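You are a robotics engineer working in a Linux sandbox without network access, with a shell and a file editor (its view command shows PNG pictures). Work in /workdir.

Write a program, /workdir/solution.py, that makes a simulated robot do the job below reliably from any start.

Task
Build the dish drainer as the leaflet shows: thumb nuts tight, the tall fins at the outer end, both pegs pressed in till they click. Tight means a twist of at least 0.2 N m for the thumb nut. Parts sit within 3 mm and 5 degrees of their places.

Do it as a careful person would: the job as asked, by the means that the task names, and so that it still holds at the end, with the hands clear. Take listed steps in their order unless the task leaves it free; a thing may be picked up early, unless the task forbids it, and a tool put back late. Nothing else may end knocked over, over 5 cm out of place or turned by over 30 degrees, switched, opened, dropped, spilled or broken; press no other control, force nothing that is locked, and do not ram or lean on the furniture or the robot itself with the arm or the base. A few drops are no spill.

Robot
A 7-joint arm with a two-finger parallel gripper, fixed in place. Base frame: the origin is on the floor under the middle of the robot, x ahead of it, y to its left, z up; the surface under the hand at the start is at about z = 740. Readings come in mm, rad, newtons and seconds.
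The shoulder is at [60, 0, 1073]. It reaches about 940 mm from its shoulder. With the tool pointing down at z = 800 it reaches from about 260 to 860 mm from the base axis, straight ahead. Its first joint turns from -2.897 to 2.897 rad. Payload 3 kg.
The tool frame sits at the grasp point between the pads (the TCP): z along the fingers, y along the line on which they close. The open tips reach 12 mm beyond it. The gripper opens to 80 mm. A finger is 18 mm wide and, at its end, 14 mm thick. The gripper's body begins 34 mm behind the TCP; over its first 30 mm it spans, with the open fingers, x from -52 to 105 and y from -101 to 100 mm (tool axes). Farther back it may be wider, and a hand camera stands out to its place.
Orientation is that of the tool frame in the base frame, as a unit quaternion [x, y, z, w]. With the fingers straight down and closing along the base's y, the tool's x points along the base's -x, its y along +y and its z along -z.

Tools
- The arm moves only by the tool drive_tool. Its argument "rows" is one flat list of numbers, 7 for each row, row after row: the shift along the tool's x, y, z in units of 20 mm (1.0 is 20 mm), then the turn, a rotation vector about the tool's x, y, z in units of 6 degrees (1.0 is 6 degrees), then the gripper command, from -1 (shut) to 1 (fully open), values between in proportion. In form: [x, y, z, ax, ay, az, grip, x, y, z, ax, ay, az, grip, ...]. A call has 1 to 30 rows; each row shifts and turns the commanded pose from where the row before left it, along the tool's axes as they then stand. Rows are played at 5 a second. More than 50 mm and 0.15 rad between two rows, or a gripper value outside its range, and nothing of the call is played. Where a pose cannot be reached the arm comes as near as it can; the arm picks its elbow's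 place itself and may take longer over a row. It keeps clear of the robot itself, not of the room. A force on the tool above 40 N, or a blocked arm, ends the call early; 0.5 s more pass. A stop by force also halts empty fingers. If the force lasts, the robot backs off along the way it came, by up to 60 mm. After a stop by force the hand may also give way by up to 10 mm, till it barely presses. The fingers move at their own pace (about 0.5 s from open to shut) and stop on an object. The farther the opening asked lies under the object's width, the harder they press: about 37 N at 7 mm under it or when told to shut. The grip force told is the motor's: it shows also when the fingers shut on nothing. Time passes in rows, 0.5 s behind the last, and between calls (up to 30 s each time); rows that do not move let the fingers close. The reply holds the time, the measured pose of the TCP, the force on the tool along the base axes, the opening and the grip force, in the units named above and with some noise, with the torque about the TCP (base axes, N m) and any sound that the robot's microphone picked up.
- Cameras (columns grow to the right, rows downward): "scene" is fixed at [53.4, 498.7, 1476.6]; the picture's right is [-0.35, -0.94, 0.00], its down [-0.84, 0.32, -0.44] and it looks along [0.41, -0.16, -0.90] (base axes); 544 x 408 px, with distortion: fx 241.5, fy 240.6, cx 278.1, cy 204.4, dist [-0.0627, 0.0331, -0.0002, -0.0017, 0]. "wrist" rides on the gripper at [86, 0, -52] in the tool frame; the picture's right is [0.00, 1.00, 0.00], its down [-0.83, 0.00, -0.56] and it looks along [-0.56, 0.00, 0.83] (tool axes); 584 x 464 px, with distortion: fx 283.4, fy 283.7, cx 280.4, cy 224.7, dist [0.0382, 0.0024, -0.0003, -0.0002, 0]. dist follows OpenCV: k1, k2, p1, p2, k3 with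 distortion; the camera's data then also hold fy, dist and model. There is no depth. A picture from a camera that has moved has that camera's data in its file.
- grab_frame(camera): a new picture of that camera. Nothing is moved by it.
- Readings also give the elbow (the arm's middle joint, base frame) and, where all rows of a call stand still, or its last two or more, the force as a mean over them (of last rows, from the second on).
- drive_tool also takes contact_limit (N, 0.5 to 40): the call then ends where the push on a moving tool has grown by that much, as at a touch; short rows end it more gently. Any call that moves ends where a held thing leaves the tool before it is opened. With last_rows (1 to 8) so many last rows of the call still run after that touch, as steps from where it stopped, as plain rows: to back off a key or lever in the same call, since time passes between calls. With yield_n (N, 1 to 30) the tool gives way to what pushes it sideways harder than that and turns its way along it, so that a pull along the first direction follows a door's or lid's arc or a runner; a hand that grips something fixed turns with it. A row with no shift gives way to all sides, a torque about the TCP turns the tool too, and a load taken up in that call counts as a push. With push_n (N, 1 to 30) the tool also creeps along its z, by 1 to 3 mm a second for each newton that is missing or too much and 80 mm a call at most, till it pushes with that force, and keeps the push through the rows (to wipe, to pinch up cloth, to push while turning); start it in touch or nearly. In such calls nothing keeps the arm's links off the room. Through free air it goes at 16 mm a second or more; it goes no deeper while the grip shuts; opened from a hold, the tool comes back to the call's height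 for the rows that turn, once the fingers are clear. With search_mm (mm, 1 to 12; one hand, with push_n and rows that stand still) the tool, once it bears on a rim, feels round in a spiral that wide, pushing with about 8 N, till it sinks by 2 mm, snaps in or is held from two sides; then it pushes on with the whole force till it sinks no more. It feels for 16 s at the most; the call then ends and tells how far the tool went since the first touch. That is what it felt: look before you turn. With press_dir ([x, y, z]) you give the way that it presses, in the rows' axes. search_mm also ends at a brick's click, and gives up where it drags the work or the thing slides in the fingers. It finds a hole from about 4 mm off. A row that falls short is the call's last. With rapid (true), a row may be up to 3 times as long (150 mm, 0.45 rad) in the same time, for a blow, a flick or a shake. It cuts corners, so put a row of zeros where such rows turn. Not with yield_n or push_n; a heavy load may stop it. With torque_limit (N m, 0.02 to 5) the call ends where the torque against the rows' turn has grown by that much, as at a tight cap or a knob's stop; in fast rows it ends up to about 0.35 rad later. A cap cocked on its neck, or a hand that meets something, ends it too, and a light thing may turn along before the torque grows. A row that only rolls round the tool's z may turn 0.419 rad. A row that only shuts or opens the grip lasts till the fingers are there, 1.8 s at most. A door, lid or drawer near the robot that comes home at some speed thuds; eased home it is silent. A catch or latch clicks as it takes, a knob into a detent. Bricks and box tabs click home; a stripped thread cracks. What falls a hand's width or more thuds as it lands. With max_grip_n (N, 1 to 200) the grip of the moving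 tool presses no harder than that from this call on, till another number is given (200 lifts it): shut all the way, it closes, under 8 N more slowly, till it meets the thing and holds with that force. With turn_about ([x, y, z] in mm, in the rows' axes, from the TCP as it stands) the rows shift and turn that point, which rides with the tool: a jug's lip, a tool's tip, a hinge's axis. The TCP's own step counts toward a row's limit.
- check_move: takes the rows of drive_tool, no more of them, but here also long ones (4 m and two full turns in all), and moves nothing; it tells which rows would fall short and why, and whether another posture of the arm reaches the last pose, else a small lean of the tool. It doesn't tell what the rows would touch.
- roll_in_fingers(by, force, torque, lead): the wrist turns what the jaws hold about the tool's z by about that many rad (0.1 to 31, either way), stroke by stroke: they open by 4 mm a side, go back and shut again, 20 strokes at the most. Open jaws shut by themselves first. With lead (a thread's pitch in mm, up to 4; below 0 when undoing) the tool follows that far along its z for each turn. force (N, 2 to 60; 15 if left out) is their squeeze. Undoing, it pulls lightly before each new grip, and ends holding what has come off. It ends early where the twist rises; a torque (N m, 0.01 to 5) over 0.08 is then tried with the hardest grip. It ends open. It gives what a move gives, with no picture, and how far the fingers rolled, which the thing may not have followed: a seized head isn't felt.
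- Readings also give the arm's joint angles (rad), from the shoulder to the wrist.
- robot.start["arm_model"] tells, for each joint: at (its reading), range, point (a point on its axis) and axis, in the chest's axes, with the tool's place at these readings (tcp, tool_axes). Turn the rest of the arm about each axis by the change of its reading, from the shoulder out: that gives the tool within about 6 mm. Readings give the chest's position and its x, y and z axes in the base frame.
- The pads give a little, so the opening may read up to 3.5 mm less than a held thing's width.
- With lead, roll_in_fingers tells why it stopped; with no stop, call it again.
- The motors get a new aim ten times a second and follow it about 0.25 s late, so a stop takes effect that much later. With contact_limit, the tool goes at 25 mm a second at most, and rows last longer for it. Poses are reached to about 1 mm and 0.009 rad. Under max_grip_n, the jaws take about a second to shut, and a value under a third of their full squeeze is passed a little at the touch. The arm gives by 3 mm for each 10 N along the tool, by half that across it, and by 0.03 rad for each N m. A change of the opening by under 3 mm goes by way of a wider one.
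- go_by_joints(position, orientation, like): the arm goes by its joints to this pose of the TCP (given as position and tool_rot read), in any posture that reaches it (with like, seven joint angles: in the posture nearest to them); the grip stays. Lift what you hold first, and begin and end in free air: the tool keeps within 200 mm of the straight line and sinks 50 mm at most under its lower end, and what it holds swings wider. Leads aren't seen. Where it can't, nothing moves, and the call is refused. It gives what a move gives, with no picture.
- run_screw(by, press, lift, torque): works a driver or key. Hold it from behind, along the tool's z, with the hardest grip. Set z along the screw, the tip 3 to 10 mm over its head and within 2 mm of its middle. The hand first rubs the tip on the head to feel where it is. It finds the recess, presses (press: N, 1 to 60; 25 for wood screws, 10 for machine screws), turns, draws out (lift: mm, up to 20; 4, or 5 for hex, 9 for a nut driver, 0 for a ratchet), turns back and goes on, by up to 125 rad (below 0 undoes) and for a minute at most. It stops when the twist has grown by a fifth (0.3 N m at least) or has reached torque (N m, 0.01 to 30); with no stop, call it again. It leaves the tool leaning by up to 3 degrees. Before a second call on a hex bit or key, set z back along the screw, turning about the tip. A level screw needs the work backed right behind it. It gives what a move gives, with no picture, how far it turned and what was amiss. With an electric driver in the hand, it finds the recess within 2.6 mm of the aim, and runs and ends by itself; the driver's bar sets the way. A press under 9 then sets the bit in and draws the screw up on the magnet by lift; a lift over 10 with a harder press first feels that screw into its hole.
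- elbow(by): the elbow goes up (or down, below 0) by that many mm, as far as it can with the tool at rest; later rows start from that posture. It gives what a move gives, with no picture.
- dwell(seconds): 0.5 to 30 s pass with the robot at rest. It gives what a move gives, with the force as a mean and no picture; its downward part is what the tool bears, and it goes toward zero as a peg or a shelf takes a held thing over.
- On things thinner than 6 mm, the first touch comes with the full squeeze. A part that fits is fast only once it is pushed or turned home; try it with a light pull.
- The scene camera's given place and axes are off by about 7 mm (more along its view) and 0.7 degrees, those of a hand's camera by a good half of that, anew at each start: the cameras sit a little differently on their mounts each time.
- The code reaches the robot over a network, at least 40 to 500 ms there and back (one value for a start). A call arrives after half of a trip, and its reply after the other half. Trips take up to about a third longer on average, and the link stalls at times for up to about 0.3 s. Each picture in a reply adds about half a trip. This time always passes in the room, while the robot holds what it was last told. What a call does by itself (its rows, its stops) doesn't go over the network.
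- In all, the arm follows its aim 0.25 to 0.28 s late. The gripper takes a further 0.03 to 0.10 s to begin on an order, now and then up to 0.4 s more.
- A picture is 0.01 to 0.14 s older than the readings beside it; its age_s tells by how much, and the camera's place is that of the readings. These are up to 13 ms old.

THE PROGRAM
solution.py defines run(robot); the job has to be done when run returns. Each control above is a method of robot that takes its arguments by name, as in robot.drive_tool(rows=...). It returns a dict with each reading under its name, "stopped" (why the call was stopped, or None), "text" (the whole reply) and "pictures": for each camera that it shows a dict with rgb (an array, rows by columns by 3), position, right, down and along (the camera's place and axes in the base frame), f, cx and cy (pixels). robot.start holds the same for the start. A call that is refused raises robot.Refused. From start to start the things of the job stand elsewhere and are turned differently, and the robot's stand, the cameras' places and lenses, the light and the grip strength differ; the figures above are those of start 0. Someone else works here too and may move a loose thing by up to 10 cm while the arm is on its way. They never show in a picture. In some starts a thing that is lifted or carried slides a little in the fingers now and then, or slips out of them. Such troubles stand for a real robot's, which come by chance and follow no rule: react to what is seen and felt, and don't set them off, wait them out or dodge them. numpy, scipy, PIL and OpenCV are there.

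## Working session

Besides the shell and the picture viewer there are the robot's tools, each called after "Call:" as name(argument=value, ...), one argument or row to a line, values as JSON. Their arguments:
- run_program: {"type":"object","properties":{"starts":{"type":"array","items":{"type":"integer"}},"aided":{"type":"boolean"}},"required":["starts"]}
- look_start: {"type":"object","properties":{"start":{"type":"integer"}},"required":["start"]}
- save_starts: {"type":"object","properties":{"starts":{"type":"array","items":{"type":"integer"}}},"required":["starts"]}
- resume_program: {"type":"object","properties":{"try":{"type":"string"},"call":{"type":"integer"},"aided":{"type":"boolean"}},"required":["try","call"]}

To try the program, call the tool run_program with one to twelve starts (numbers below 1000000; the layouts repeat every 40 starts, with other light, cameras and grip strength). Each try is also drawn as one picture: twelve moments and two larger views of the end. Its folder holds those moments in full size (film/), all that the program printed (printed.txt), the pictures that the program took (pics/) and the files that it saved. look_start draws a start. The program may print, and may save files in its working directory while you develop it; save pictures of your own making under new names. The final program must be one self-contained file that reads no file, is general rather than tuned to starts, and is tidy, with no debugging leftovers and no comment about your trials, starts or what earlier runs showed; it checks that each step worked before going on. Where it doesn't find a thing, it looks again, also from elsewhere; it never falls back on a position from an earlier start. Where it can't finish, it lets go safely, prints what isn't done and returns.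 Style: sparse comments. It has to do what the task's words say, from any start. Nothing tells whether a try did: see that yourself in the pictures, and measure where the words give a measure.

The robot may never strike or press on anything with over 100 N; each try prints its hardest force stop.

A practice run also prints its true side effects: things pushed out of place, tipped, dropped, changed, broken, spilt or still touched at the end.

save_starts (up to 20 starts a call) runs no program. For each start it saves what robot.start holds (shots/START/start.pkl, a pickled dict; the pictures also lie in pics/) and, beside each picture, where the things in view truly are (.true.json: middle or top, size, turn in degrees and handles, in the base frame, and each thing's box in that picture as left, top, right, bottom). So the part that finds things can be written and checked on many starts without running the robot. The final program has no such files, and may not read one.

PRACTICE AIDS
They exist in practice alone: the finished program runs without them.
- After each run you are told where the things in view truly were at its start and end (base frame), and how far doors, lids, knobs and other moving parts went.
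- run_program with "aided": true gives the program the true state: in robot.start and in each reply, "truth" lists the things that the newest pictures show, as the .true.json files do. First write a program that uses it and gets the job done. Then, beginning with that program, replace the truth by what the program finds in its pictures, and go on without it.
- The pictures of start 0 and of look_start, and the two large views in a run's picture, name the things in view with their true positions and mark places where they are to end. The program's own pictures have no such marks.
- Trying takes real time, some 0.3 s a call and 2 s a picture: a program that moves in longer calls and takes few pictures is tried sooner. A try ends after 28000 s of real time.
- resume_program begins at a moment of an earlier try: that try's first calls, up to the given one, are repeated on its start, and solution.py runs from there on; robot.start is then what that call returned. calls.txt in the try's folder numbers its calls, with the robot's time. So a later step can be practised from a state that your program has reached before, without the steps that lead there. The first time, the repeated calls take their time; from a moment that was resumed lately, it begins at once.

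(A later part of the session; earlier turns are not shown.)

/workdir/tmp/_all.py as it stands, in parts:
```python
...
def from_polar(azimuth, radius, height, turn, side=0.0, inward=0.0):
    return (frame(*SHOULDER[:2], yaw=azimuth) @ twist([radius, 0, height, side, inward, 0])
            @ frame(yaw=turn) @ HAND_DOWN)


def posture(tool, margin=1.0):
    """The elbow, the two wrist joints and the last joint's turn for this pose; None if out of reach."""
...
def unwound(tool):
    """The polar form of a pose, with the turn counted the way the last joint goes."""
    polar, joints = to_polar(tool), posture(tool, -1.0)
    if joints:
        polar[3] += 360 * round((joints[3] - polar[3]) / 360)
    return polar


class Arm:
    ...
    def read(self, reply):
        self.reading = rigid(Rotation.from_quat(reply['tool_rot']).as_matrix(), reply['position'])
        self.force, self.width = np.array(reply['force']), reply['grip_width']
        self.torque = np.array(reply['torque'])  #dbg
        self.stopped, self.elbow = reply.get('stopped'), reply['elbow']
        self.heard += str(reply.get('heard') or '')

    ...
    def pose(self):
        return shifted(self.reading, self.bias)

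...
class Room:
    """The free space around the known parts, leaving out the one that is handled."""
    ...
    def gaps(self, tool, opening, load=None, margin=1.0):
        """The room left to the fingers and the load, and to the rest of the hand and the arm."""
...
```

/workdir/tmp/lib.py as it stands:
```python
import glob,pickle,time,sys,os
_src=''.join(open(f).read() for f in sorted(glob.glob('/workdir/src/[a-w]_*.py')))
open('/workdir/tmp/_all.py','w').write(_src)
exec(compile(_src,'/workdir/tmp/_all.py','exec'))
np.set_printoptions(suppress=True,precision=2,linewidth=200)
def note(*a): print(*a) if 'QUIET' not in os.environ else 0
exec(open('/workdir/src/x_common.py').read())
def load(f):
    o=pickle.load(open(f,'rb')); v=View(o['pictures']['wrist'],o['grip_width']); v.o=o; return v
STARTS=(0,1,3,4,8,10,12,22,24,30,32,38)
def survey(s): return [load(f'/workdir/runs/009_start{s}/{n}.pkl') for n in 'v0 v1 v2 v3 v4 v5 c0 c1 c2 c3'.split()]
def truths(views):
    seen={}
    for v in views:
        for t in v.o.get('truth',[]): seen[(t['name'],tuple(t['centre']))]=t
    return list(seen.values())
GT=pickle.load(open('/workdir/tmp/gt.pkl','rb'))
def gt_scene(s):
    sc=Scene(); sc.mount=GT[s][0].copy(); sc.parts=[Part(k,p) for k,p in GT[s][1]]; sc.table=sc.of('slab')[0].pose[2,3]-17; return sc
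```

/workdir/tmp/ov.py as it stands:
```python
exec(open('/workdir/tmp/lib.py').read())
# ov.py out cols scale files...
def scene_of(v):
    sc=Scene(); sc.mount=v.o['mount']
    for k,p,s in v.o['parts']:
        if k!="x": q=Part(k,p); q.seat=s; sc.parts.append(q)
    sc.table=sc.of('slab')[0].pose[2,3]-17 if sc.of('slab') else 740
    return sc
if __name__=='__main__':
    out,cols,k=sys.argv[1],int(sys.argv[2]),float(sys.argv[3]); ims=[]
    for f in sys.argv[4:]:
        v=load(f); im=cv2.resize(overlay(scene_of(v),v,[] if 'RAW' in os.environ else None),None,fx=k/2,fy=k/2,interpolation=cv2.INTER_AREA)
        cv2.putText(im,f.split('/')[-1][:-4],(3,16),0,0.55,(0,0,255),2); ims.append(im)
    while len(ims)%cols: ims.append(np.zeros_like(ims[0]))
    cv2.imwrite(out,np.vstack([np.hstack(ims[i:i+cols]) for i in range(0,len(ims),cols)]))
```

```bash
cd /workdir; python3 tmp/sm.py 038
```

```text
== 038_start204 1353 END
   rail  025  74 GONE rail [158.6 395.3 751.3]
   rail  038  106 fallen rail [189 335 751] up [0 0 10] 0.91 0.93
   nut  405  693 slab [ 0 -1.8 -0.3] 0.96 172
   tall fi 547  916 in hand 0.59 0.58 0.76 0.50 0.83 [-0.7 0.1 5.9 -0.1 1.1 0.2]
   tall fi 571  971 down [ 1.1 -0.3 10.1] [-0.3 1.2 0.2] in row 4: the force on the tool 
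   short f 600  995 GONE short fin [228.4 669.6 779.4]
   short f 600  995 GONE short fin [208.6 769.3 779.3]
   short f 600  995 GONE short fin [203.2 799 779 ]
   short f 600  995 GONE rack [212.3 752.7 752.3]
   short f 607 1006 rack [206.6 777.8 752.2] ['s', 's', 's']
   short f 646 1091 down [ 0.3 0 -0.9] [-0.4 -0.2 3 ] 
   short f 675 1112 GONE short fin [197.2 828 779.2]
   short f 675 1112 GONE rack [206.6 777.8 752.2]
   short f 682 1123 rack [206.7 777.6 752.3] ['s']
   short f 686 1133 GONE short fin [196.8 828 779.3]
   short f 686 1133 GONE rack [206.7 777.6 752.3]
   short f 693 1144 rack [207.7 777.9 752.2] ['s']
   holder  720 1194 seen 0.93 [-3.3 1 -0.1 0 0 0.2]
== 038_start205 1349 END
== 038_start206 1430 END
   peg  715 1131 SLIP [509.5 305.2 916.3]
   peg  733 1156 fallen peg [539 283 763] up [-10 0 0] 0.93 0.81
   peg  738 1182 to None [154 548 748] up [-1 0 0] tool [218 15 -19]
   peg  738 1189 SLIP [139.8 575.6 862.5]
   peg  738 1190 WARN no route [ 82 582 895 218 15 -19] [ 87 581 1022 -59 3 2]
   peg  738 1192 WARN no route [ 82 581 925 218 15 -19] [ 87 581 1022 -59 3 2]
   peg  738 1194 WARN no route [ 82 581 955 218 15 -19] [ 87 581 1022 -59 3 2]
   peg  738 1195 WARN no route [ 82 581 984 218 15 -19] [ 84 644 1023 0 0 22]
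   peg  738 1197 WARN no route [ 82 582 1014 218 15 -19] [ 84 644 1023 0 0 22]
   peg  738 1200 WARN no route [ 82 583 1044 218 15 -19] [ 84 644 1023 0 0 22]
   peg  738 1200 WARN no route [ 82 585 1045 218 15 -19] [ 80 581 1022 59 -3 2]
   peg  738 1200 WARN no route [ 82 585 1045 218 15 -19] [ 80 581 1022 59 -3 2]
   peg  738 1200 WARN no route [ 82 585 1045 218 15 -19] [ 80 581 1022 59 -3 2]
   peg  738 1200 WARN no route [ 82 585 1045 218 15 -19] [ 84 483 995 0 0 -14]
   peg  738 1200 WARN no route [ 82 585 1045 218 15 -19] [ 84 483 995 0 0 -14]
   peg  738 1200 WARN no route [ 82 585 1045 218 15 -19] [ 84 483 995 0 0 -14]
   peg  738 1200 WARN no route [ 82 585 1045 218 15 -19] [ 77 483 986 32 10 -15]
   peg  738 1200 WARN no route [ 82 585 1045 218 15 -19] [ 77 483 986 32 10 -15]
   peg  738 1200 WARN no route [ 82 585 1045 218 15 -19] [ 77 483 986 32 10 -15]
   peg  738 1200 WARN no route [ 82 585 1045 218 15 -19] [ 91 483 986 -32 -10 -15]
   peg  738 1200 WARN no route [ 82 585 1045 218 15 -19] [ 91 483 986 -32 -10 -15]
   peg  738 1200 WARN no route [ 82 585 1045 218 15 -19] [ 91 483 986 -32 -10 -15]
   peg  738 1200 WARN no route [ 82 585 1045 218 15 -19] [ 80 622 1022 114 -4 -2]
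   peg  738 1200 WARN no route [ 82 585 1045 218 15 -19] [ 80 622 1022 114 -4 -2]
   peg  738 1200 WARN no route [ 82 585 1045 218 15 -19] [ 80 622 1022 114 -4 -2]
   peg  738 1200 WARN no route [ 82 585 1045 218 15 -19] [ 90 568 1087 -61 3 2]
   peg  738 1200 WARN no route [ 82 585 1045 218 15 -19] [ 90 568 1087 -61 3 2]
   peg  738 1200 WARN no route [ 82 585 1045 218 15 -19] [ 90 568 1087 -61 3 2]
   peg  738 1200 WARN no route [ 82 585 1045 218 15 -19] [ 84 640 1093 0 0 22]
   peg  738 1200 WARN no route [ 82 585 1045 218 15 -19] [ 84 640 1093 0 0 22]
   peg  738 1200 WARN no route [ 82 585 1045 218 15 -19] [ 84 640 1093 0 0 22]
   peg  738 1200 WARN no route [ 82 585 1045 218 15 -19] [ 78 568 1087 61 -3 2]
   peg  738 1200 WARN no route [ 82 585 1045 218 15 -19] [ 78 568 1087 61 -3 2]
   peg  738 1200 WARN no route [ 82 585 1045 218 15 -19] [ 78 568 1087 61 -3 2]
   peg  738 1200 WARN no route [ 82 585 1045 218 15 -19] [ 84 437 1050 0 0 -14]
   peg  738 1200 WARN no route [ 82 585 1045 218 15 -19] [ 84 437 1050 0 0 -14]
   peg  738 1200 WARN no route [ 82 585 1045 218 15 -19] [ 84 437 1050 0 0 -14]
   peg  738 1200 WARN no route [ 82 585 1045 218 15 -19] [ 74 442 1037 35 10 -15]
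   peg  738 1200 WARN no route [ 82 585 1045 218 15 -19] [ 74 442 1037 35 10 -15]
   peg  738 1200 WARN no route [ 82 585 1045 218 15 -19] [ 74 442 1037 35 10 -15]
   peg  738 1200 WARN no route [ 82 585 1045 218 15 -19] [ 94 442 1037 -35 -10 -15]
   peg  738 1200 WARN no route [ 82 585 1045 218 15 -19] [ 94 442 1037 -35 -10 -15]
   peg  738 1200 WARN no route [ 82 585 1045 218 15 -19] [ 94 442 1037 -35 -10 -15]
   peg  738 1200 WARN no route [ 82 585 1045 218 15 -19] [ 78 633 1087 116 -4 -2]
   peg  738 1200 WARN no route [ 82 585 1045 218 15 -19] [ 78 633 1087 116 -4 -2]
   peg  738 1200 WARN no route [ 82 585 1045 218 15 -19] [ 78 633 1087 116 -4 -2]
   peg  738 1200 WARN no route [ 82 585 1045 218 15 -19] [ 98 638 945 -57 3 2]
   peg  738 1200 WARN no route [ 82 585 1045 218 15 -19] [ 98 638 945 -57 3 2]
   peg  738 1200 WARN no route [ 82 585 1045 218 15 -19] [ 98 638 945 -57 3 2]
   peg  738 1200 WARN no route [ 82 585 1045 218 15 -19] [ 97 693 942 0 0 22]
   peg  738 1200 WARN no route [ 82 585 1045 218 15 -19] [ 97 693 942 0 0 22]
   peg  738 1200 WARN no route [ 82 585 1045 218 15 -19] [ 97 693 942 0 0 22]
   peg  738 1200 WARN no route [ 82 585 1045 218 15 -19] [ 95 638 945 57 -3 2]
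   peg  738 1200 WARN no route [ 82 585 1045 218 15 -19] [ 95 638 945 57 -3 2]
   peg  738 1200 WARN no route [ 82 585 1045 218 15 -19] [ 95 638 945 57 -3 2]
   peg  738 1200 WARN no route [ 82 585 1045 218 15 -19] [ 97 566 928 0 0 -14]
   peg  738 1200 WARN no route [ 82 585 1045 218 15 -19] [ 97 566 928 0 0 -14]
   peg  738 1200 WARN no route [ 82 585 1045 218 15 -19] [ 97 566 928 0 0 -14]
   peg  738 1200 WARN no route [ 82 585 1045 218 15 -19] [ 92 563 922 29 9 -16]
   peg  738 1200 WARN no route [ 82 585 1045 218 15 -19] [ 92 563 922 29 9 -16]
   peg  738 1200 WARN no route [ 82 585 1045 218 15 -19] [ 92 563 922 29 9 -16]
   peg  738 1200 WARN no route [ 82 585 1045 218 15 -19] [101 563 922 -29 -9 -16]
   peg  738 1200 WARN no route [ 82 585 1045 218 15 -19] [101 563 922 -29 -9 -16]
   peg  738 1200 WARN no route [ 82 585 1045 218 15 -19] [101 563 922 -29 -9 -16]
   peg  738 1200 WARN no route [ 82 585 1045 218 15 -19] [ 95 658 945 112 -4 -1]
   peg  738 1200 WARN no route [ 82 585 1045 218 15 -19] [ 95 658 945 112 -4 -1]
   peg  738 1200 WARN no route [ 82 585 1045 218 15 -19] [ 95 658 945 112 -4 -1]
   peg  738 1200 WARN no route [ 82 585 1045 218 15 -19] [ 100 624 1011 -59 3 2]
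   peg  738 1200 WARN no route [ 82 585 1045 218 15 -19] [ 100 624 1011 -59 3 2]
   peg  738 1200 WARN no route [ 82 585 1045 218 15 -19] [ 100 624 1011 -59 3 2]
   peg  738 1200 WARN no route [ 82 585 1045 218 15 -19] [ 97 688 1013 0 0 22]
   peg  738 1200 WARN no route [ 82 585 1045 218 15 -19] [ 97 688 1013 0 0 22]
   peg  738 1200 WARN no route [ 82 585 1045 218 15 -19] [ 97 688 1013 0 0 22]
   peg  738 1200 WARN no route [ 82 585 1045 218 15 -19] [ 93 624 1011 59 -3 2]
   peg  738 1200 WARN no route [ 82 585 1045 218 15 -19] [ 93 624 1011 59 -3 2]
   peg  738 1200 WARN no route [ 82 585 1045 218 15 -19] [ 93 624 1011 59 -3 2]
   peg  738 1200 WARN no route [ 82 585 1045 218 15 -19] [ 97 520 983 0 0 -14]
   peg  738 1200 WARN no route [ 82 585 1045 218 15 -19] [ 97 520 983 0 0 -14]
   peg  738 1200 WARN no route [ 82 585 1045 218 15 -19] [ 97 520 983 0 0 -14]
   peg  738 1200 WARN no route [ 82 585 1045 218 15 -19] [ 90 521 973 32 9 -15]
   peg  738 1200 WARN no route [ 82 585 1045 218 15 -19] [ 90 521 973 32 9 -15]
   peg  738 1200 WARN no route [ 82 585 1045 218 15 -19] [ 90 521 973 32 9 -15]
   peg  738 1200 WARN no route [ 82 585 1045 218 15 -19] [103 521 973 -32 -9 -15]
   peg  738 1200 WARN no route [ 82 585 1045 218 15 -19] [103 521 973 -32 -9 -15]
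   peg  738 1200 WARN no route [ 82 585 1045 218 15 -19] [103 521 973 -32 -9 -15]
   peg  738 1200 WARN no route [ 82 585 1045 218 15 -19] [ 93 668 1011 114 -4 -2]
   peg  738 1200 WARN no route [ 82 585 1045 218 15 -19] [ 93 668 1011 114 -4 -2]
   peg  738 1200 WARN no route [ 82 585 1045 218 15 -19] [ 93 668 1011 114 -4 -2]
   peg  738 1200 WARN no route [ 82 585 1045 218 15 -19] [ 74 682 973 -57 3 2]
   peg  738 1200 WARN no route [ 82 585 1045 218 15 -19] [ 74 682 973 -57 3 2]
   peg  738 1200 WARN no route [ 82 585 1045 218 15 -19] [ 74 682 973 -57 3 2]
   peg  738 1200 WARN no route [ 82 585 1045 218 15 -19] [ 69 682 973 57 -3 2]
   peg  738 1200 WARN no route [ 82 585 1045 218 15 -19] [ 69 682 973 57 -3 2]
   peg  738 1200 WARN no route [ 82 585 1045 218 15 -19] [ 69 682 973 57 -3 2]
   peg  738 1200 WARN no route [ 82 585 1045 218 15 -19] [ 72 596 952 0 0 -14]
   peg  738 1200 WARN no route [ 82 585 1045 218 15 -19] [ 72 596 952 0 0 -14]
   peg  738 1200 WARN no route [ 82 585 1045 218 15 -19] [ 72 596 952 0 0 -14]
   peg  738 1200 WARN no route [ 82 585 1045 218 15 -19] [ 67 595 944 30 9 -16]
   peg  738 1200 WARN no route [ 82 585 1045 218 15 -19] [ 67 595 944 30 9 -16]
   peg  738 1200 WARN no route [ 82 585 1045 218 15 -19] [ 67 595 944 30 9 -16]
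   peg  738 1200 WARN no route [ 82 585 1045 218 15 -19] [ 76 595 944 -30 -9 -16]
   peg  738 1200 WARN no route [ 82 585 1045 218 15 -19] [ 76 595 944 -30 -9 -16]
   peg  738 1200 WARN no route [ 82 585 1045 218 15 -19] [ 76 595 944 -30 -9 -16]
   peg  738 1200 WARN no route [ 82 585 1045 218 15 -19] [ 69 712 973 113 -4 -2]
   peg  738 1200 WARN no route [ 82 585 1045 218 15 -19] [ 69 712 973 113 -4 -2]
   peg  738 1200 WARN no route [ 82 585 1045 218 15 -19] [ 69 712 973 113 -4 -2]
   peg  738 1200 WARN no route [ 82 585 1045 218 15 -19] [ 76 668 1039 -59 3 2]
   peg  738 1200 WARN no route [ 82 585 1045 218 15 -19] [ 76 668 1039 -59 3 2]
   peg  738 1200 WARN no route [ 82 585 1045 218 15 -19] [ 76 668 1039 -59 3 2]
   peg  738 1200 WARN no route [ 82 585 1045 218 15 -19] [ 67 668 1039 59 -3 2]
   peg  738 1200 WARN no route [ 82 585 1045 218 15 -19] [ 67 668 1039 59 -3 2]
   peg  738 1200 WARN no route [ 82 585 1045 218 15 -19] [ 67 668 1039 59 -3 2]
   peg  738 1200 WARN no route [ 82 585 1045 218 15 -19] [ 72 551 1006 0 0 -14]
   peg  738 1200 WARN no route [ 82 585 1045 218 15 -19] [ 72 551 1006 0 0 -14]
   peg  738 1200 WARN no route [ 82 585 1045 218 15 -19] [ 72 551 1006 0 0 -14]
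   peg  738 1200 WARN no route [ 82 585 1045 218 15 -19] [ 64 553 995 32 10 -15]
   peg  738 1200 WARN no route [ 82 585 1045 218 15 -19] [ 64 553 995 32 10 -15]
   peg  738 1200 WARN no route [ 82 585 1045 218 15 -19] [ 64 553 995 32 10 -15]
   peg  738 1200 WARN no route [ 82 585 1045 218 15 -19] [ 79 553 995 -32 -10 -15]
   peg  738 1200 WARN no route [ 82 585 1045 218 15 -19] [ 79 553 995 -32 -10 -15]
   peg  738 1200 WARN no route [ 82 585 1045 218 15 -19] [ 79 553 995 -32 -10 -15]
   peg  738 1200 WARN no route [ 82 585 1045 218 15 -19] [ 67 722 1039 114 -4 -2]
   peg  738 1200 WARN no route [ 82 585 1045 218 15 -19] [ 67 722 1039 114 -4 -2]
   peg  738 1200 WARN no route [ 82 585 1045 218 15 -19] [ 67 722 1039 114 -4 -2]
   peg  738 1200 WARN no route [ 82 585 1045 218 15 -19] [ 92 376 1002 -61 3 2]
   peg  738 1200 WARN no route [ 82 585 1045 218 15 -19] [ 92 376 1002 -61 3 2]
   peg  738 1200 WARN no route [ 82 585 1045 218 15 -19] [ 92 376 1002 -61 3 2]
   peg  738 1200 WARN no route [ 82 585 1045 218 15 -19] [ 87 439 1003 0 0 22]
   peg  738 1200 WARN no route [ 82 585 1045 218 15 -19] [ 87 439 1003 0 0 22]
   peg  738 1200 WARN no route [ 82 585 1045 218 15 -19] [ 87 439 1003 0 0 22]
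   peg  738 1200 WARN no route [ 82 585 1045 218 15 -19] [ 81 376 1002 61 -3 2]
   peg  738 1200 WARN no route [ 82 585 1045 218 15 -19] [ 81 376 1002 61 -3 2]
   peg  738 1200 WARN no route [ 82 585 1045 218 15 -19] [ 81 376 1002 61 -3 2]
   peg  738 1200 WARN no route [ 82 585 1045 218 15 -19] [ 81 417 1002 116 -4 -2]
   peg  738 1200 WARN no route [ 82 585 1045 218 15 -19] [ 81 417 1002 116 -4 -2]
   peg  738 1200 WARN no route [ 82 585 1045 218 15 -19] [ 81 417 1002 116 -4 -2]
   peg  738 1200 WARN no route [ 82 585 1045 218 15 -19] [ 96 364 1067 -64 4 2]
   peg  738 1200 WARN no route [ 82 585 1045 218 15 -19] [ 96 364 1067 -64 4 2]
   peg  738 1200 WARN no route [ 82 585 1045 218 15 -19] [ 96 364 1067 -64 4 2]
   peg  738 1200 WARN no route [ 82 585 1045 218 15 -19] [ 87 434 1073 0 0 22]
   peg  738 1200 WARN no route [ 82 585 1045 218 15 -19] [ 87 434 1073 0 0 22]
   peg  738 1200 WARN no route [ 82 585 1045 218 15 -19] [ 87 434 1073 0 0 22]
   peg  738 1200 WARN no route [ 82 585 1045 218 15 -19] [ 78 364 1067 64 -4 2]
   peg  738 1200 WARN no route [ 82 585 1045 218 15 -19] [ 78 364 1067 64 -4 2]
   peg  738 1200 WARN no route [ 82 585 1045 218 15 -19] [ 78 364 1067 64 -4 2]
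   peg  738 1200 WARN no route [ 82 585 1045 218 15 -19] [ 78 429 1067 119 -4 -2]
   peg  738 1200 WARN no route [ 82 585 1045 218 15 -19] [ 78 429 1067 119 -4 -2]
   peg  738 1200 WARN no route [ 82 585 1045 218 15 -19] [ 78 429 1067 119 -4 -2]
   peg  738 1200 WARN no route [ 82 585 1045 218 15 -19] [ 50 338 945 -58 3 2]
   peg  738 1200 WARN no route [ 82 585 1045 218 15 -19] [ 50 338 945 -58 3 2]
   peg  738 1200 WARN no route [ 82 585 1045 218 15 -19] [ 50 338 945 -58 3 2]
   peg  738 1200 WARN no route [ 82 585 1045 218 15 -19] [ 47 393 942 0 0 22]
   peg  738 1200 WARN no route [ 82 585 1045 218 15 -19] [ 47 393 942 0 0 22]
   peg  738 1200 WARN no route [ 82 585 1045 218 15 -19] [ 47 393 942 0 0 22]
   peg  738 1200 WARN no route [ 82 585 1045 218 15 -19] [ 44 338 945 58 -3 2]
   peg  738 1200 WARN no route [ 82 585 1045 218 15 -19] [ 44 338 945 58 -3 2]
   peg  738 1200 WARN no route [ 82 585 1045 218 15 -19] [ 44 338 945 58 -3 2]
   peg  738 1200 WARN no route [ 82 585 1045 218 15 -19] [ 43 358 945 113 -4 -2]
   peg  738 1200 WARN no route [ 82 585 1045 218 15 -19] [ 43 358 945 113 -4 -2]
   peg  738 1200 WARN no route [ 82 585 1045 218 15 -19] [ 43 358 945 113 -4 -2]
   peg  738 1200 WARN no route [ 82 585 1045 218 15 -19] [ 54 325 1011 -62 4 2]
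   peg  738 1200 WARN no route [ 82 585 1045 218 15 -19] [ 54 325 1011 -62 4 2]
   peg  738 1200 WARN no route [ 82 585 1045 218 15 -19] [ 54 325 1011 -62 4 2]
   peg  738 1200 WARN no route [ 82 585 1045 218 15 -19] [ 47 388 1013 0 0 22]
   peg  738 1200 WARN no route [ 82 585 1045 218 15 -19] [ 47 388 1013 0 0 22]
   peg  738 1200 WARN no route [ 82 585 1045 218 15 -19] [ 47 388 1013 0 0 22]
   peg  738 1200 WARN no route [ 82 585 1045 218 15 -19] [ 40 325 1011 62 -4 2]
   peg  738 1200 WARN no route [ 82 585 1045 218 15 -19] [ 40 325 1011 62 -4 2]
   peg  738 1200 WARN no route [ 82 585 1045 218 15 -19] [ 40 325 1011 62 -4 2]
   peg  738 1200 WARN no route [ 82 585 1045 218 15 -19] [ 40 369 1011 117 -4 -2]
   peg  738 1200 WARN no route [ 82 585 1045 218 15 -19] [ 40 369 1011 117 -4 -2]
   peg  738 1200 WARN no route [ 82 585 1045 218 15 -19] [ 40 369 1011 117 -4 -2]
   peg  738 1200 WARN no route [ 82 585 1045 218 15 -19] [ 49 682 973 -57 3 2]
   peg  738 1200 WARN no route [ 82 585 1045 218 15 -19] [ 49 682 973 -57 3 2]
   peg  738 1200 WARN no route [ 82 585 1045 218 15 -19] [ 49 682 973 -57 3 2]
   peg  738 1200 WARN no route [ 82 585 1045 218 15 -19] [ 44 682 973 57 -3 2]
   peg  738 1200 WARN no route [ 82 585 1045 218 15 -19] [ 44 682 973 57 -3 2]
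   peg  738 1200 WARN no route [ 82 585 1045 218 15 -19] [ 44 682 973 57 -3 2]
   peg  738 1200 WARN no route [ 82 585 1045 218 15 -19] [ 47 596 952 0 0 -14]
   peg  738 1200 WARN no route [ 82 585 1045 218 15 -19] [ 47 596 952 0 0 -14]
   peg  738 1200 WARN no route [ 82 585 1045 218 15 -19] [ 47 596 952 0 0 -14]
   peg  738 1200 WARN no route [ 82 585 1045 218 15 -19] [ 42 595 944 30 9 -16]
   peg  738 1200 WARN no route [ 82 585 1045 218 15 -19] [ 42 595 944 30 9 -16]
   peg  738 1200 WARN no route [ 82 585 1045 218 15 -19] [ 42 595 944 30 9 -16]
   peg  738 1200 WARN no route [ 82 585 1045 218 15 -19] [ 51 595 944 -30 -9 -16]
   peg  738 1200 WARN no route [ 82 585 1045 218 15 -19] [ 51 595 944 -30 -9 -16]
   peg  738 1200 WARN no route [ 82 585 1045 218 15 -19] [ 51 595 944 -30 -9 -16]
   peg  738 1200 WARN no route [ 82 585 1045 218 15 -19] [ 44 712 973 113 -4 -2]
   peg  738 1200 WARN no route [ 82 585 1045 218 15 -19] [ 44 712 973 113 -4 -2]
   peg  738 1200 WARN no route [ 82 585 1045 218 15 -19] [ 44 712 973 113 -4 -2]
   peg  738 1200 WARN no route [ 82 585 1045 218 15 -19] [ 51 668 1039 -59 3 2]
   peg  738 1200 WARN no route [ 82 585 1045 218 15 -19] [ 51 668 1039 -59 3 2]
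   peg  738 1200 WARN no route [ 82 585 1045 218 15 -19] [ 51 668 1039 -59 3 2]
   peg  738 1200 WARN no route [ 82 585 1045 218 15 -19] [ 42 668 1039 59 -3 2]
   peg  738 1200 WARN no route [ 82 585 1045 218 15 -19] [ 42 668 1039 59 -3 2]
   peg  738 1200 WARN no route [ 82 585 1045 218 15 -19] [ 42 668 1039 59 -3 2]
   peg  738 1200 WARN no route [ 82 585 1045 218 15 -19] [ 47 551 1006 0 0 -14]
   peg  738 1200 WARN no route [ 82 585 1045 218 15 -19] [ 47 551 1006 0 0 -14]
   peg  738 1200 WARN no route [ 82 585 1045 218 15 -19] [ 47 551 1006 0 0 -14]
   peg  768 1266 fallen peg [ 495 -168 782] up [-8.4 0 -5.5] 0.31 0.16
   peg  792 1327 fallen peg [186 573 748] up [-10 0 0] 0.86 0.86
== 038_start207 1338 END
   nut  283  494 GONE nut [150 510.1 748.2]
   nut  296  522 fallen nut [ 92 484 748] up [0 0 10] 0.93 1.07
   short f 640 1122 down [0 0.6 4.9] [-0.2 1.2 -0.1] in row 5: the force on the tool 
   holder  671 1156 seen 0.54 [-4.3 -0.6 -0.2 0 0 0.8]
== 038_start208 1683 END
   tall fi 629 1140 down [ 0.9 -0.8 10.5] [-1 -0.9 -0.5] in row 4: the force on the tool 
   short f 667 1220 down [0.7 0.6 4.7] [-0.1 -0.5 0.4] in row 5: the force on the tool 
   short f 696 1249 sits short fin [-1.2 0.2 3.1 -0.1 3 -0.1] 0.86
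   short f 696 1249 WARN nudge short fin [-1.6 1.6 0 ] True
   short f 718 1324 down [ 0.4 -0.2 6.2] [-0.5 1 0.4] in row 5: the force on the tool 
   short f 747 1351 sits short fin [-1.5 0.4 3.5 -0.1 4.1 -0.2] 0.90
   short f 747 1351 WARN nudge short fin [-2.2 2.3 0 ] True
   short f 769 1423 down [0.4 1 6.6] [0.8 0.9 0.3] in row 5: the force on the tool 
   short f 798 1453 sits short fin [-0.6 0.5 3.9 0 0.7 -0.1] 0.89
   short f 798 1453 WARN nudge short fin [-0.4 0.5 0 ] True
== 038_start209 1646 END
   tall fi 547  964 down [0.2 0.2 9.1] [-0.4 -0.3 0.6] in row 5: the force on the tool 
   tall fi 585 1022 down [0 0.2 9.6] [-0.9 0.5 0.3] in row 5: the force on the tool 
   short f 623 1080 down [ 0.6 0.2 10.9] [ 0.4 -1.2 -2.4] in row 3: the force on the tool 
   short f 653 1122 sits short fin [-2.1 0.2 2.3 0.1 6 0 ] 0.94
   short f 653 1122 WARN nudge short fin [-3.2 3.1 0 ] True
   short f 675 1191 down [ 0.1 -0.2 7.7] [-0.4 -1.3 0.6] in row 4: the force on the tool 
   short f 704 1221 sits short fin [-2.3 0.3 4.3 0 5.4 0 ] 0.93
   short f 704 1221 WARN nudge short fin [-2.9 2.8 0 ] True
   short f 716 1249 sits short fin [-1.7 0.4 3.7 -0.1 2.5 0 ] 0.93
   short f 716 1249 WARN nudge short fin [-1.3 1.3 0 ] True
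   short f 738 1319 down [ 0.3 -0.3 6.5] [-0.3 -0.1 0.2] in row 5: the force on the tool 
   short f 768 1351 sits short fin [-2 0.6 2 -0.1 4.4 -0.1] 0.96
   short f 768 1351 WARN nudge short fin [-2.4 2.3 0 ] True
   holder  782 1387 seen 0.80 [ 3.2 -1 -0.2 0 0 -0.4]
   holder  790 1419 down [0.5 0.7 0.5] [-0.8 0.6 0.9] in row 8: the force on the tool 
   peg  847 1511 down [0.5 0.9 6.5] [ 0.9 -0.7 -0.2] in row 6: the force on the tool 
   peg  891 1550 in hand 0.74 0.73 0.74 0.89 0.76 [-0.1 0 -0.1 -0.5 3.6 0 ]
== 038_start210 1258 END
   peg  687 1138 down [ 1.1 1.7 11 ] [-0.2 -0.8 -0.5] in row 4: the force on the tool 
   peg  731 1173 in hand 0.68 0.68 0.73 0.77 0.69 [0 0 0 -0.3 3.2 0 ]
   peg  731 1179 WARN tip 5.76
== 038_start211 1395 END
   rail  025  76 GONE rail [447.9 350 751.7]
   rail  038  110 fallen rail [388 417 751] up [0 0 10] 0.94 0.98
== 038_start215 1235 END
   short f 642 1040 down [ 0.1 1.1 -2.3] [-2 1.6 0.7] 
== 038_start216 1390 END
   nut  063  143 GONE nut [576.4 102 748.2]
   nut  076  173 fallen nut [500 161 748] up [0 0 10] 0.95 1.10
   nut  080 189 SLIP [501.1 160.7 784.5]
   nut  096  218 fallen nut [503 164 748] up [0 0 10] 0.95 1.08
   holder  715 1223 seen 0.79 [-3.3 0.3 0 0 0 -0.1]
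== 038_start217 1220 END
   nut  274 468 SLIP [246.7 402.4 782.6]
   nut  290  495 fallen nut [253 401 748] up [0 0 10] 0.96 1.09
   tall fi 559  916 in hand 0.75 0.72 0.69 0.82 0.83 [-3.5 0 3.5 0.1 5.6 0 ]
== 038_start218 1513 END
   rail  049  120 in hand 0.15 0.08 0.66 0.30 0.50 [-0.1 0.3 15.2 -0.1 0 0.2]
   tall fi 750 1082 in hand 0.59 0.95 0.90 0.53 0.78 [-1 0.1 5.6 0 1 0.2]
   tall fi 768 1115 SLIP [148.3 728.8 868.8]
   tall fi 784 1140 fallen tall fin [149 730 795] up [0 0 10] 0.90 0.71
   short f 844 1259 down [0.1 1.2 5.3] [0.3 1.8 0.1] in row 5: the force on the tool 
```

View /workdir/runs/038_start206/film.png

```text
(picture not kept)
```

```bash
cd /workdir; cat src/f_arm.py; grep -v "no route" runs/038_start206/log.txt | awk '$1>1150 && $1<1330' | cut -c1-160; grep "no route" runs/038_start206/log.txt | tail -2
```

```text
# The least and the most of the arm's stretch, the wrist's bend and the last joint's turn.
ARM_LIMITS = np.array([(215.0, -30.0, -113.0), (716.0, 173.0, 200.0)])
ARM_MARGINS = np.array([(10.0, 5.0, 13.0), (-5.0, -8.0, -25.0)])


def to_polar(tool):
    """Azimuth, radius, height, turn of the wrist, and the tool's lean on two axes."""
    out = tool[:3, 3] - SHOULDER
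    axes = (frame(yaw=-heading(out)) @ tool @ HAND_DOWN)[:3, :3]
    lean = np.cross(UP, axes[:, 2])
    lean *= angle(UP, axes[:, 2]) / max(norm(lean), 1e-9)
    turn = heading(Rotation.from_rotvec(-lean, degrees=True).apply(axes[:, 0]))
    return np.array([heading(out), norm(out[:2]), tool[2, 3], (turn + 135) % 360 - 135, *lean[:2]])


def from_polar(azimuth, radius, height, turn, side=0.0, inward=0.0):
    return (frame(*SHOULDER[:2], yaw=azimuth) @ twist([radius, 0, height, side, inward, 0])
            @ frame(yaw=turn) @ HAND_DOWN)


def posture(tool, margin=1.0):
    """The elbow, the two wrist joints and the last joint's turn for this pose; None if out of reach."""
    fingers = tool[:3, 2]
    hub = tool[:3, 3] - 207 * fingers - SHOULDER
    left = unit(cross(UP, hub))
    out = unit(cross(fingers, left))
    for _ in range(3):
        wrist = hub - 88 * out
        span, left = np.clip(norm(wrist), 200, 718), unit(cross(UP, wrist))
        along = (326.6 ** 2 - 392.8 ** 2 + span ** 2) / (2 * span)
        elbow = unit(wrist) * along + cross(unit(wrist), left) * np.sqrt(326.6 ** 2 - along ** 2)
        forearm = unit(wrist - elbow + 0.215 * cross(left, wrist - elbow))
        hinge = cross(forearm, fingers)
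        hinge = hinge * (1 if hinge @ left > -0.25 * norm(hinge) else -1) + 0.1 * left
        out = unit(cross(fingers, hinge))
    bend = np.degrees(np.arctan2(forearm @ out, forearm @ fingers))
    turn = np.degrees(np.arctan2(-tool[:3, 0] @ cross(out, fingers), -tool[:3, 0] @ out))
    state = np.array([norm(wrist), bend, (turn + 135) % 360 - 135])
    least, most = ARM_LIMITS + margin * ARM_MARGINS
    if (state < least).any() or (state > most).any():
        return None
    return SHOULDER + elbow, SHOULDER + wrist, SHOULDER + hub, state[2]


def unwound(tool):
    """The polar form of a pose, with the turn counted the way the last joint goes."""
    polar, joints = to_polar(tool), posture(tool, -1.0)
    if joints:
        polar[3] += 360 * round((joints[3] - polar[3]) / 360)
    return polar


class Arm:
    """Moves the tool through poses given in the frame in which the pictures are measured."""

    def __init__(self, robot):
        self.robot, self.heard = robot, ''
        self.read(robot.start)
        self.see(robot.start)
        self.aim, self.doubt, self.opening = self.pose, 1.0, self.width

    def read(self, reply):
        self.reading = rigid(Rotation.from_quat(reply['tool_rot']).as_matrix(), reply['position'])
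        self.force, self.width = np.array(reply['force']), reply['grip_width']
        self.torque = np.array(reply['torque'])  #dbg
        self.stopped, self.elbow = reply.get('stopped'), reply['elbow']
        self.heard += str(reply.get('heard') or '')

    def see(self, reply):
        view = View(reply['pictures']['wrist'], self.width)
        self.bias = view.tool[:3, 3] - self.reading[:3, 3]
        return view

    def look(self):
        return self.see(self.robot.grab_frame(camera='wrist'))

    @property
    def pose(self):
        return shifted(self.reading, self.bias)

    def play(self, rows, **options):
        grip = float(np.clip(self.opening / 40 - 1, -1, 1))
        for first in range(0, len(rows), 30):
            flat = [float(value) for row in rows[first:first + 30] for value in (*row, grip)]
            self.read(self.robot.drive_tool(rows=flat, **options))
            if self.stopped and "row's line" in self.stopped:
                self.aim = shifted(self.aim, UP * (self.pose[2, 3] - self.aim[2, 3]))
                return False
            if self.stopped or 'push_n' in options:
                self.aim, self.doubt = self.pose, 12.0
                return not self.stopped
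        # Each stop scatters a little, so the commanded pose is estimated from several of them.
        steps = 20 * norm(np.array(rows)[:, :3], axis=1)
        self.doubt += (0.003 * steps.sum()) ** 2 + 0.02
        if steps.any() and norm(self.force) < 2.5:
            gain = self.doubt / (self.doubt + 0.36 + (0.035 * steps.max()) ** 2)
            error = np.clip(untwist(inv(self.aim) @ self.pose), -4 - self.doubt, 4 + self.doubt)
            self.aim = self.aim @ twist(error * np.repeat([gain, 0.15], 3))
            self.doubt *= 1 - gain
        return True

    def go(self, *poses, step=45.0, turn=8.0, still=0, **options):
        """Goes through the poses in straight lines; False if the move was stopped."""
        rows = []
        for pose in poses:
            way = untwist(inv(self.aim) @ pose)
            count = int(max(1, np.ceil(norm(way[:3]) / step), np.ceil(norm(way[3:]) / turn)))
            for i in range(count):
                shift = Rotation.from_rotvec(-way[3:] * i / count, degrees=True).apply(way[:3])
                rows.append(np.r_[shift / 20, way[3:] / 6] / count)
            self.aim = pose
        return self.play(rows + [np.zeros(6)] * still, **options)

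    def rise(self, by, **options):
        return self.go(shifted(self.aim, by * UP), **options)

    def roll(self, by, step, sink=0.0, **options):
        count = int(np.ceil(abs(by) / step)) or 1
        self.aim = self.aim @ frame(z=sink, yaw=by)
        row = np.array([0, 0, sink / 20, 0, 0, by / 6]) / count
        return self.play([row] * count, **options)

    def raise_elbow(self):
        """The elbow drifts sideways in time, which costs reach; this brings it back on top."""
        joints = posture(self.pose, -3.0)
        sag = joints[0][2] - self.elbow[2] if joints else 0.0
        if sag > 25:
            before = self.pose  #dbg
            with contextlib.suppress(self.robot.Refused):
                self.read(self.robot.elbow(by=float(sag)))
            note('  elbow %.0f -> %.0f' % (sag, joints[0][2] - self.elbow[2]), untwist(inv(before) @ self.pose).round(1), self.stopped)  #dbg
            self.doubt += 1

    def jaws(self, opening, squeeze=200):
        self.opening = opening
        self.play([np.zeros(6)], max_grip_n=squeeze)


def looking_at(point, bearing, slant, distance):
    """The pose of the tool from which the camera sees the point, clear of the fingers."""
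    tool = frame(yaw=bearing, pitch=34 - slant) @ HAND_DOWN
    camera = tool @ CAMERA_MOUNT
    return shifted(tool, point - distance * (camera[:3, 2] - 0.15 * camera[:3, 1]) - camera[:3, 3])


1153   [p0731]
1156   [p0733]
1156   fallen peg [539. 283. 763.] up [-10.  -0.   0.] 0.93 0.81
1156 plan 1
1156 pick peg [539.5 283.1 763.2] w 15 at [-9.  0. 32.] tool [-87.  24.   1.] cost 4
1166   elbow 27 -> 3 [ 0.1 -0.4  0.4 -0.3 -0.1 -0. ] None
1172   [p0736]
1172   seen 0.91 [ 0.   0.1 -0.  -0.  -0.  -0. ]
1176   [p0738]
1176   seen 0.94 [-0.   0.1 -0.2 -0.  -0.  -0. ]
1179   width 14.0 [-0.1 -0.4  1. ] [-0.9  0.   0.   0.1  0.3  0.2] None
1182   lifted True 14.0 [ 0.   0.6 -0.5]
1182   to None [154. 548. 748.] up [-1.  0.  0.] tool [218.  15. -19.]
1189   HEARD thud
1189   LOST [139.8 575.6 862.5] stopped in row 29: the held thing left the tool; the commanded pose is now the measured one thud
1190   SETBACK the peg slipped out of the fingers
1224   [p0751]
1227   [p0753]
1232   [p0755]
1232   slab [ 0.2 -0.2  0.1] 0.80 198
1243   [p0757]
1246   [p0759]
1249   [p0761]
1249   slab [-0.2  0.2  0. ] 0.74 178
1249   fallen peg [ 473. -124.  786.] up [-7.1  0.   7. ] 0.45 0.23
1256   elbow 51 -> 6 [-0.8  0.3 -0.1 -0.   0.   0. ] None
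1260   [p0764]
1263   [p0766]
1266   [p0768]
1266   fallen peg [ 495. -168.  782.] up [-8.4  0.  -5.5] 0.31 0.16
1272   [p0770]
1276   [p0772]
1279   [p0774]
1279   slab [-0.1  0.3 -0.1] 0.94 193
1288   [p0776]
1292   [p0778]
1295   [p0780]
1295   slab [0.2 0.3 0. ] 0.82 134
1295   fallen peg [ 768. -111.  748.] up [-10.   0.   0.] 0.29 0.15
1305   [p0782]
1308   [p0784]
1311   [p0786]
1311   slab [-0.3  0.3 -0. ] 0.84 101
1311   fallen peg [186. 573. 748.] up [-10.   0.   0.] 0.88 0.79
1321   [p0788]
1324   [p0790]
1327   [p0792]
1327   fallen peg [186. 573. 748.] up [-10.   0.   0.] 0.86 0.86
1327 pick peg [186.1 572.8 748.4] w 16.8 at [ -9.   0. 112.] tool [ 39. -15.  19.] cost 5
1200   WARN no route [  82.  585. 1045.  218.   15.  -19.] [  47.  551. 1006.    0.   -0.  -14.]
1200   WARN no route [  82.  585. 1045.  218.   15.  -19.] [  47.  551. 1006.    0.   -0.  -14.]
```

```bash
cd /workdir; cat src/a_head.py; sed -i 's/^\(.*\)print(/\1print(/' tmp/sm.py; cat tmp/sm.py
```

```text
"""Builds the dish drainer.

Every part has a small 3D model. The models are fitted to the edges in wrist pictures, and they
tell the planner where the hand has room. Lengths are in mm, angles in degrees, poses are 4x4.
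"""
import collections
import contextlib
import functools
import itertools

import cv2
import numpy as np
from numpy.linalg import inv, norm
from scipy.spatial import cKDTree
from scipy.spatial.transform import Rotation

UP = np.array([0.0, 0.0, 1.0])
SHOULDER = np.array([60.0, 0.0, 1073.0])
TABLE = 740.0
SLAB_THICKNESS = 17.0
RAIL_HEIGHT = 22.0
RAIL_MIDDLE = -72.0
RAIL_SIDES = (-45.0, 45.0)
HOLES = (-104.0, 104.0)
NOTCHES = [27.0 * (i - 2.5) for i in range(6)]
STUDS = [(RAIL_MIDDLE + x, y) for x in HOLES for y in RAIL_SIDES]
STUD_HEIGHT = 33.0
SOCKETS = [(85.0, -42.0), (160.0, -42.0)]
FRAME = (124.8, 38.2)
RACK_SLOTS = [34.0 * (i - 2.5) for i in range(6)]
STAND_SLOTS = (('divider', -56.0, 18.0), ('peg', 0.0, 6.0), ('peg', 56.0, 6.0))
FIN_HEIGHTS = {'tall fin': 95.0, 'short fin': 62.0}
STOCK = {'rack': 1, 'stand': 1, 'rail': 2, 'nut': 4, 'tall fin': 3, 'short fin': 3, 'holder': 1,
         'divider': 1, 'peg': 2}


class Failed(Exception):
    """The job cannot go on."""


class NoWay(Failed):
    """No grip leads from where a part lies to where it should go."""


class Setback(Exception):
    """A step went wrong and may be tried again."""


def frame(x=0.0, y=0.0, z=0.0, yaw=0.0, pitch=0.0, roll=0.0):
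    turn = Rotation.from_euler('xyz', [roll, pitch, yaw], degrees=True)
    return rigid(turn.as_matrix(), (x, y, z))


def rigid(axes, origin):
    pose = np.eye(4)
    pose[:3, :3], pose[:3, 3] = axes, origin
    return pose


def twist(six):
    return rigid(Rotation.from_rotvec(six[3:], degrees=True).as_matrix(), six[:3])


def untwist(pose):
    return np.r_[pose[:3, 3], Rotation.from_matrix(pose[:3, :3]).as_rotvec(degrees=True)]


def carry(pose, points):
    return np.asarray(points, float) @ pose[:3, :3].T + pose[:3, 3]


def shifted(pose, by):
    return rigid(pose[:3, :3], pose[:3, 3] + by)


def unit(vector):
    return vector / (norm(vector) + 1e-9)


def cross(a, b):
    return np.array([a[1] * b[2] - a[2] * b[1], a[2] * b[0] - a[0] * b[2], a[0] * b[1] - a[1] * b[0]])


def heading(vector):
    return np.degrees(np.arctan2(vector[1], vector[0]))


def angle(a, b):
    return np.degrees(np.arctan2(norm(cross(a, b)), a @ b))


def spaced(low, high, step):
    return np.linspace(low, high, max(1, int(np.ceil(abs(high - low) / step))) + 1)


def ring(x, y, radius, count):
    turn = np.arange(count) * 2 * np.pi / count
    return np.c_[x + radius * np.cos(turn), y + radius * np.sin(turn)]


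def oblong(x0, x1, y0, y1):
    return np.array([(x0, y0), (x1, y0), (x1, y1), (x0, y1)], float)


HAND_DOWN = frame(pitch=180)
CAMERA_MOUNT = rigid(frame(pitch=-34.2)[:3, :3] @ frame(yaw=90)[:3, :3], (86.4, 0.0, -52.0))


import sys,glob,re
nums=lambda s:[float(x) for x in re.findall(r'-?\d+\.?\d*',s)]
for d in sorted(sum([glob.glob('/workdir/runs/%s*'%a) for a in sys.argv[1:]],[])):
    try: L=open(d+'/log.txt').read().splitlines()
    except: print(d,'no log'); continue
    print('==',d.split('/')[-1],L[-1].strip())
    cur=''; n=0; pic=''; rec=False
    for i,l in enumerate(L):
        w=l.split()
        if '[p' in l: pic=w[1][3:6]
        if ' pick ' in l: cur=' '.join(w[2:4]).split('[')[0][:7]; n=0
        bad=any(k in l for k in('GONE','LOST','travel','Error','File "','WARN','FAILED','move holder',' rack ' if i>35 else '@@')) or ('HEARD' in l and 'snap' not in l and 'thud' not in l)
        if 'SETBACK' in l and 'slipped' not in l and 'moved' not in l: bad=True
        if 'LOST' in l: l=('drop ' if 'DROPPED' in ''.join(L[i-3:i]) else 'SLIP ')+l[l.index('['):l.index(']')+1]; l=w[0]+' '+l
        if 'fallen' in l and 'fallen' not in ''.join(L[i+1:i+6]): bad=True
        if ' to ' in l and 'slab' not in l: bad=True
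        if 'found' in l and i>35: bad=True
        if 'down [' in l: n+=1; bad=n==5
        if 'sits' in l:
            v=nums(l.split('[')[1]); bad=max(map(abs,v[:6]))>2.4 or v[6]<0.5
        if 'in hand' in l:
            v=nums(l.split('hand')[1]); bad=len(v)==11 and (max(v[:5])<0.45 or max(map(abs,v[5:]))>2.5)
        if '  slab [' in l: v=nums(l.split('[')[1]); bad=max(map(abs,v[:2]))>1.5 or v[3]<0.6
        if 'seen' in l: v=nums(l.split('seen')[1]); bad=v[0]<0.55 or max(map(abs,v[1:]))>3
        if bad: print('  ',cur,pic,re.sub(r'\.(?=[ \]])','',re.sub(' +',' ',l)).replace('-0 ','0 ')[:130])
```

```bash
cd /workdir; cat > tmp/t2.py <<'E'
import os; os.environ['QUIET']='1'
__name__='x'; exec(open('/workdir/tmp/ov.py').read())
for z in (800,862,895,955,1045):
    t=from_polar(82,585,z,218,15,-19); print(z,[ (None if j is None else round(j[3])) for j in (posture(t,m) for m in (1,0,-1,-3))], unwound(t))
v=load('/workdir/runs/038_start206/p0738.pkl'); sc=scene_of(v); sc.parts=[p for p in sc.parts if not(p.kind=='peg' and p.seat is None and p.pose[2,2]<.5)]
room=Room(sc); a=np.array([82,585,895,218,15,-19.]); 
for b in ([87,581,1022,-59,3,2],[84,644,1023,0,0,22]):
  b=np.array(b)
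  for s in np.linspace(0,1,11):
    p=a+(b-a)*s; p[2]=1022; t=from_polar(*p); j=posture(t,-3); print(p.round(),room.gaps(t,80,None,0.),j and round(j[3]))
E
python3 tmp/t2.py; grep -n "joint" runs/038_start206/calls.txt | head -2; python3 - <<'E'
import pickle,numpy as np
o=pickle.load(open('/workdir/runs/038_start206/p0738.pkl','rb')); print(o.keys())
E
sed -n 738,750p runs/038_start206/calls.txt | cut -c1-250
```

```text
800 [-84, -84, -84, -84] [  82.  585.  800. -142.   15.  -19.]
862 [-99, -99, -99, -99] [  82.  585.  862. -142.   15.  -19.]
895 [None, -106, -106, -106] [  82.  585.  895. -142.   15.  -19.]
955 [None, None, -114, -114] [  82.  585.  955. -142.   15.  -19.]
1045 [None, None, -122, -122] [  82.  585. 1045. -142.   15.  -19.]
[  82.  585. 1022.  218.   15.  -19.] (-99.0, -99.0) -120
[  82.  585. 1022.  190.   14.  -17.] (-99.0, -99.0) 209
[  83.  584. 1022.  163.   13.  -15.] (np.float64(30.0), np.float64(30.0)) 179
[  84.  584. 1022.  135.   11.  -13.] (np.float64(30.0), np.float64(30.0)) 149
[  84.  583. 1022.  107.   10.  -11.] (np.float64(30.0), np.float64(30.0)) 119
[  84.  583. 1022.   80.    9.   -8.] (np.float64(30.0), np.float64(30.0)) 89
[  85.  583. 1022.   52.    8.   -6.] (np.float64(30.0), np.float64(30.0)) 60
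[  86.  582. 1022.   24.    7.   -4.] (np.float64(30.0), np.float64(30.0)) 30
[  86.  582. 1022.   -4.    5.   -2.] (np.float64(30.0), np.float64(30.0)) 1
[  86.  581. 1022.  -31.    4.   -0.] (np.float64(30.0), np.float64(30.0)) -28
[  87.  581. 1022.  -59.    3.    2.] (np.float64(30.0), np.float64(30.0)) -57
[  82.  585. 1022.  218.   15.  -19.] (-99.0, -99.0) -120
[  82.  591. 1022.  196.   14.  -15.] (-99.0, -99.0) 213
[  82.  597. 1022.  174.   12.  -11.] (np.float64(30.0), np.float64(30.0)) 188
[  83.  603. 1022.  153.   10.   -7.] (np.float64(30.0), np.float64(30.0)) 163
[  83.  609. 1022.  131.    9.   -3.] (np.float64(30.0), np.float64(30.0)) 139
[  83.  614. 1022.  109.    8.    2.] (np.float64(30.0), np.float64(30.0)) 115
[  83.  620. 1022.   87.    6.    6.] (np.float64(30.0), np.float64(30.0)) 91
[  83.  626. 1022.   65.    4.   10.] (np.float64(30.0), np.float64(30.0)) 68
[  84.  632. 1022.   44.    3.   14.] (np.float64(30.0), np.float64(30.0)) 45
[  84.  638. 1022.   22.    2.   18.] (np.float64(30.0), np.float64(30.0)) 23
[  84.  644. 1022.    0.    0.   22.] (np.float64(30.0), np.float64(30.0)) 0
dict_keys(['stopped', 'text', 'time_s', 'position', 'tool_rot', 'force', 'torque', 'grip_width', 'grip_force', 'joint angles', 'elbow', "joints allow a turn about the tool's z of", 'chest position', 'chest axes', 'pictures', 'taken', 'mount', 'tint', 'parts', 'held'])
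738 1175.6 s grab_frame
739 1178.3 s drive_tool
740 1179.4 s drive_tool
741 1181.1 s drive_tool
742 1182.2 s drive_tool
743 1188.6 s drive_tool
744 1189.7 s drive_tool
745 1191.6 s drive_tool
746 1193.5 s drive_tool
747 1195.4 s drive_tool
748 1197.3 s drive_tool
749 1200.4 s drive_tool
750 1223.9 s drive_tool
```

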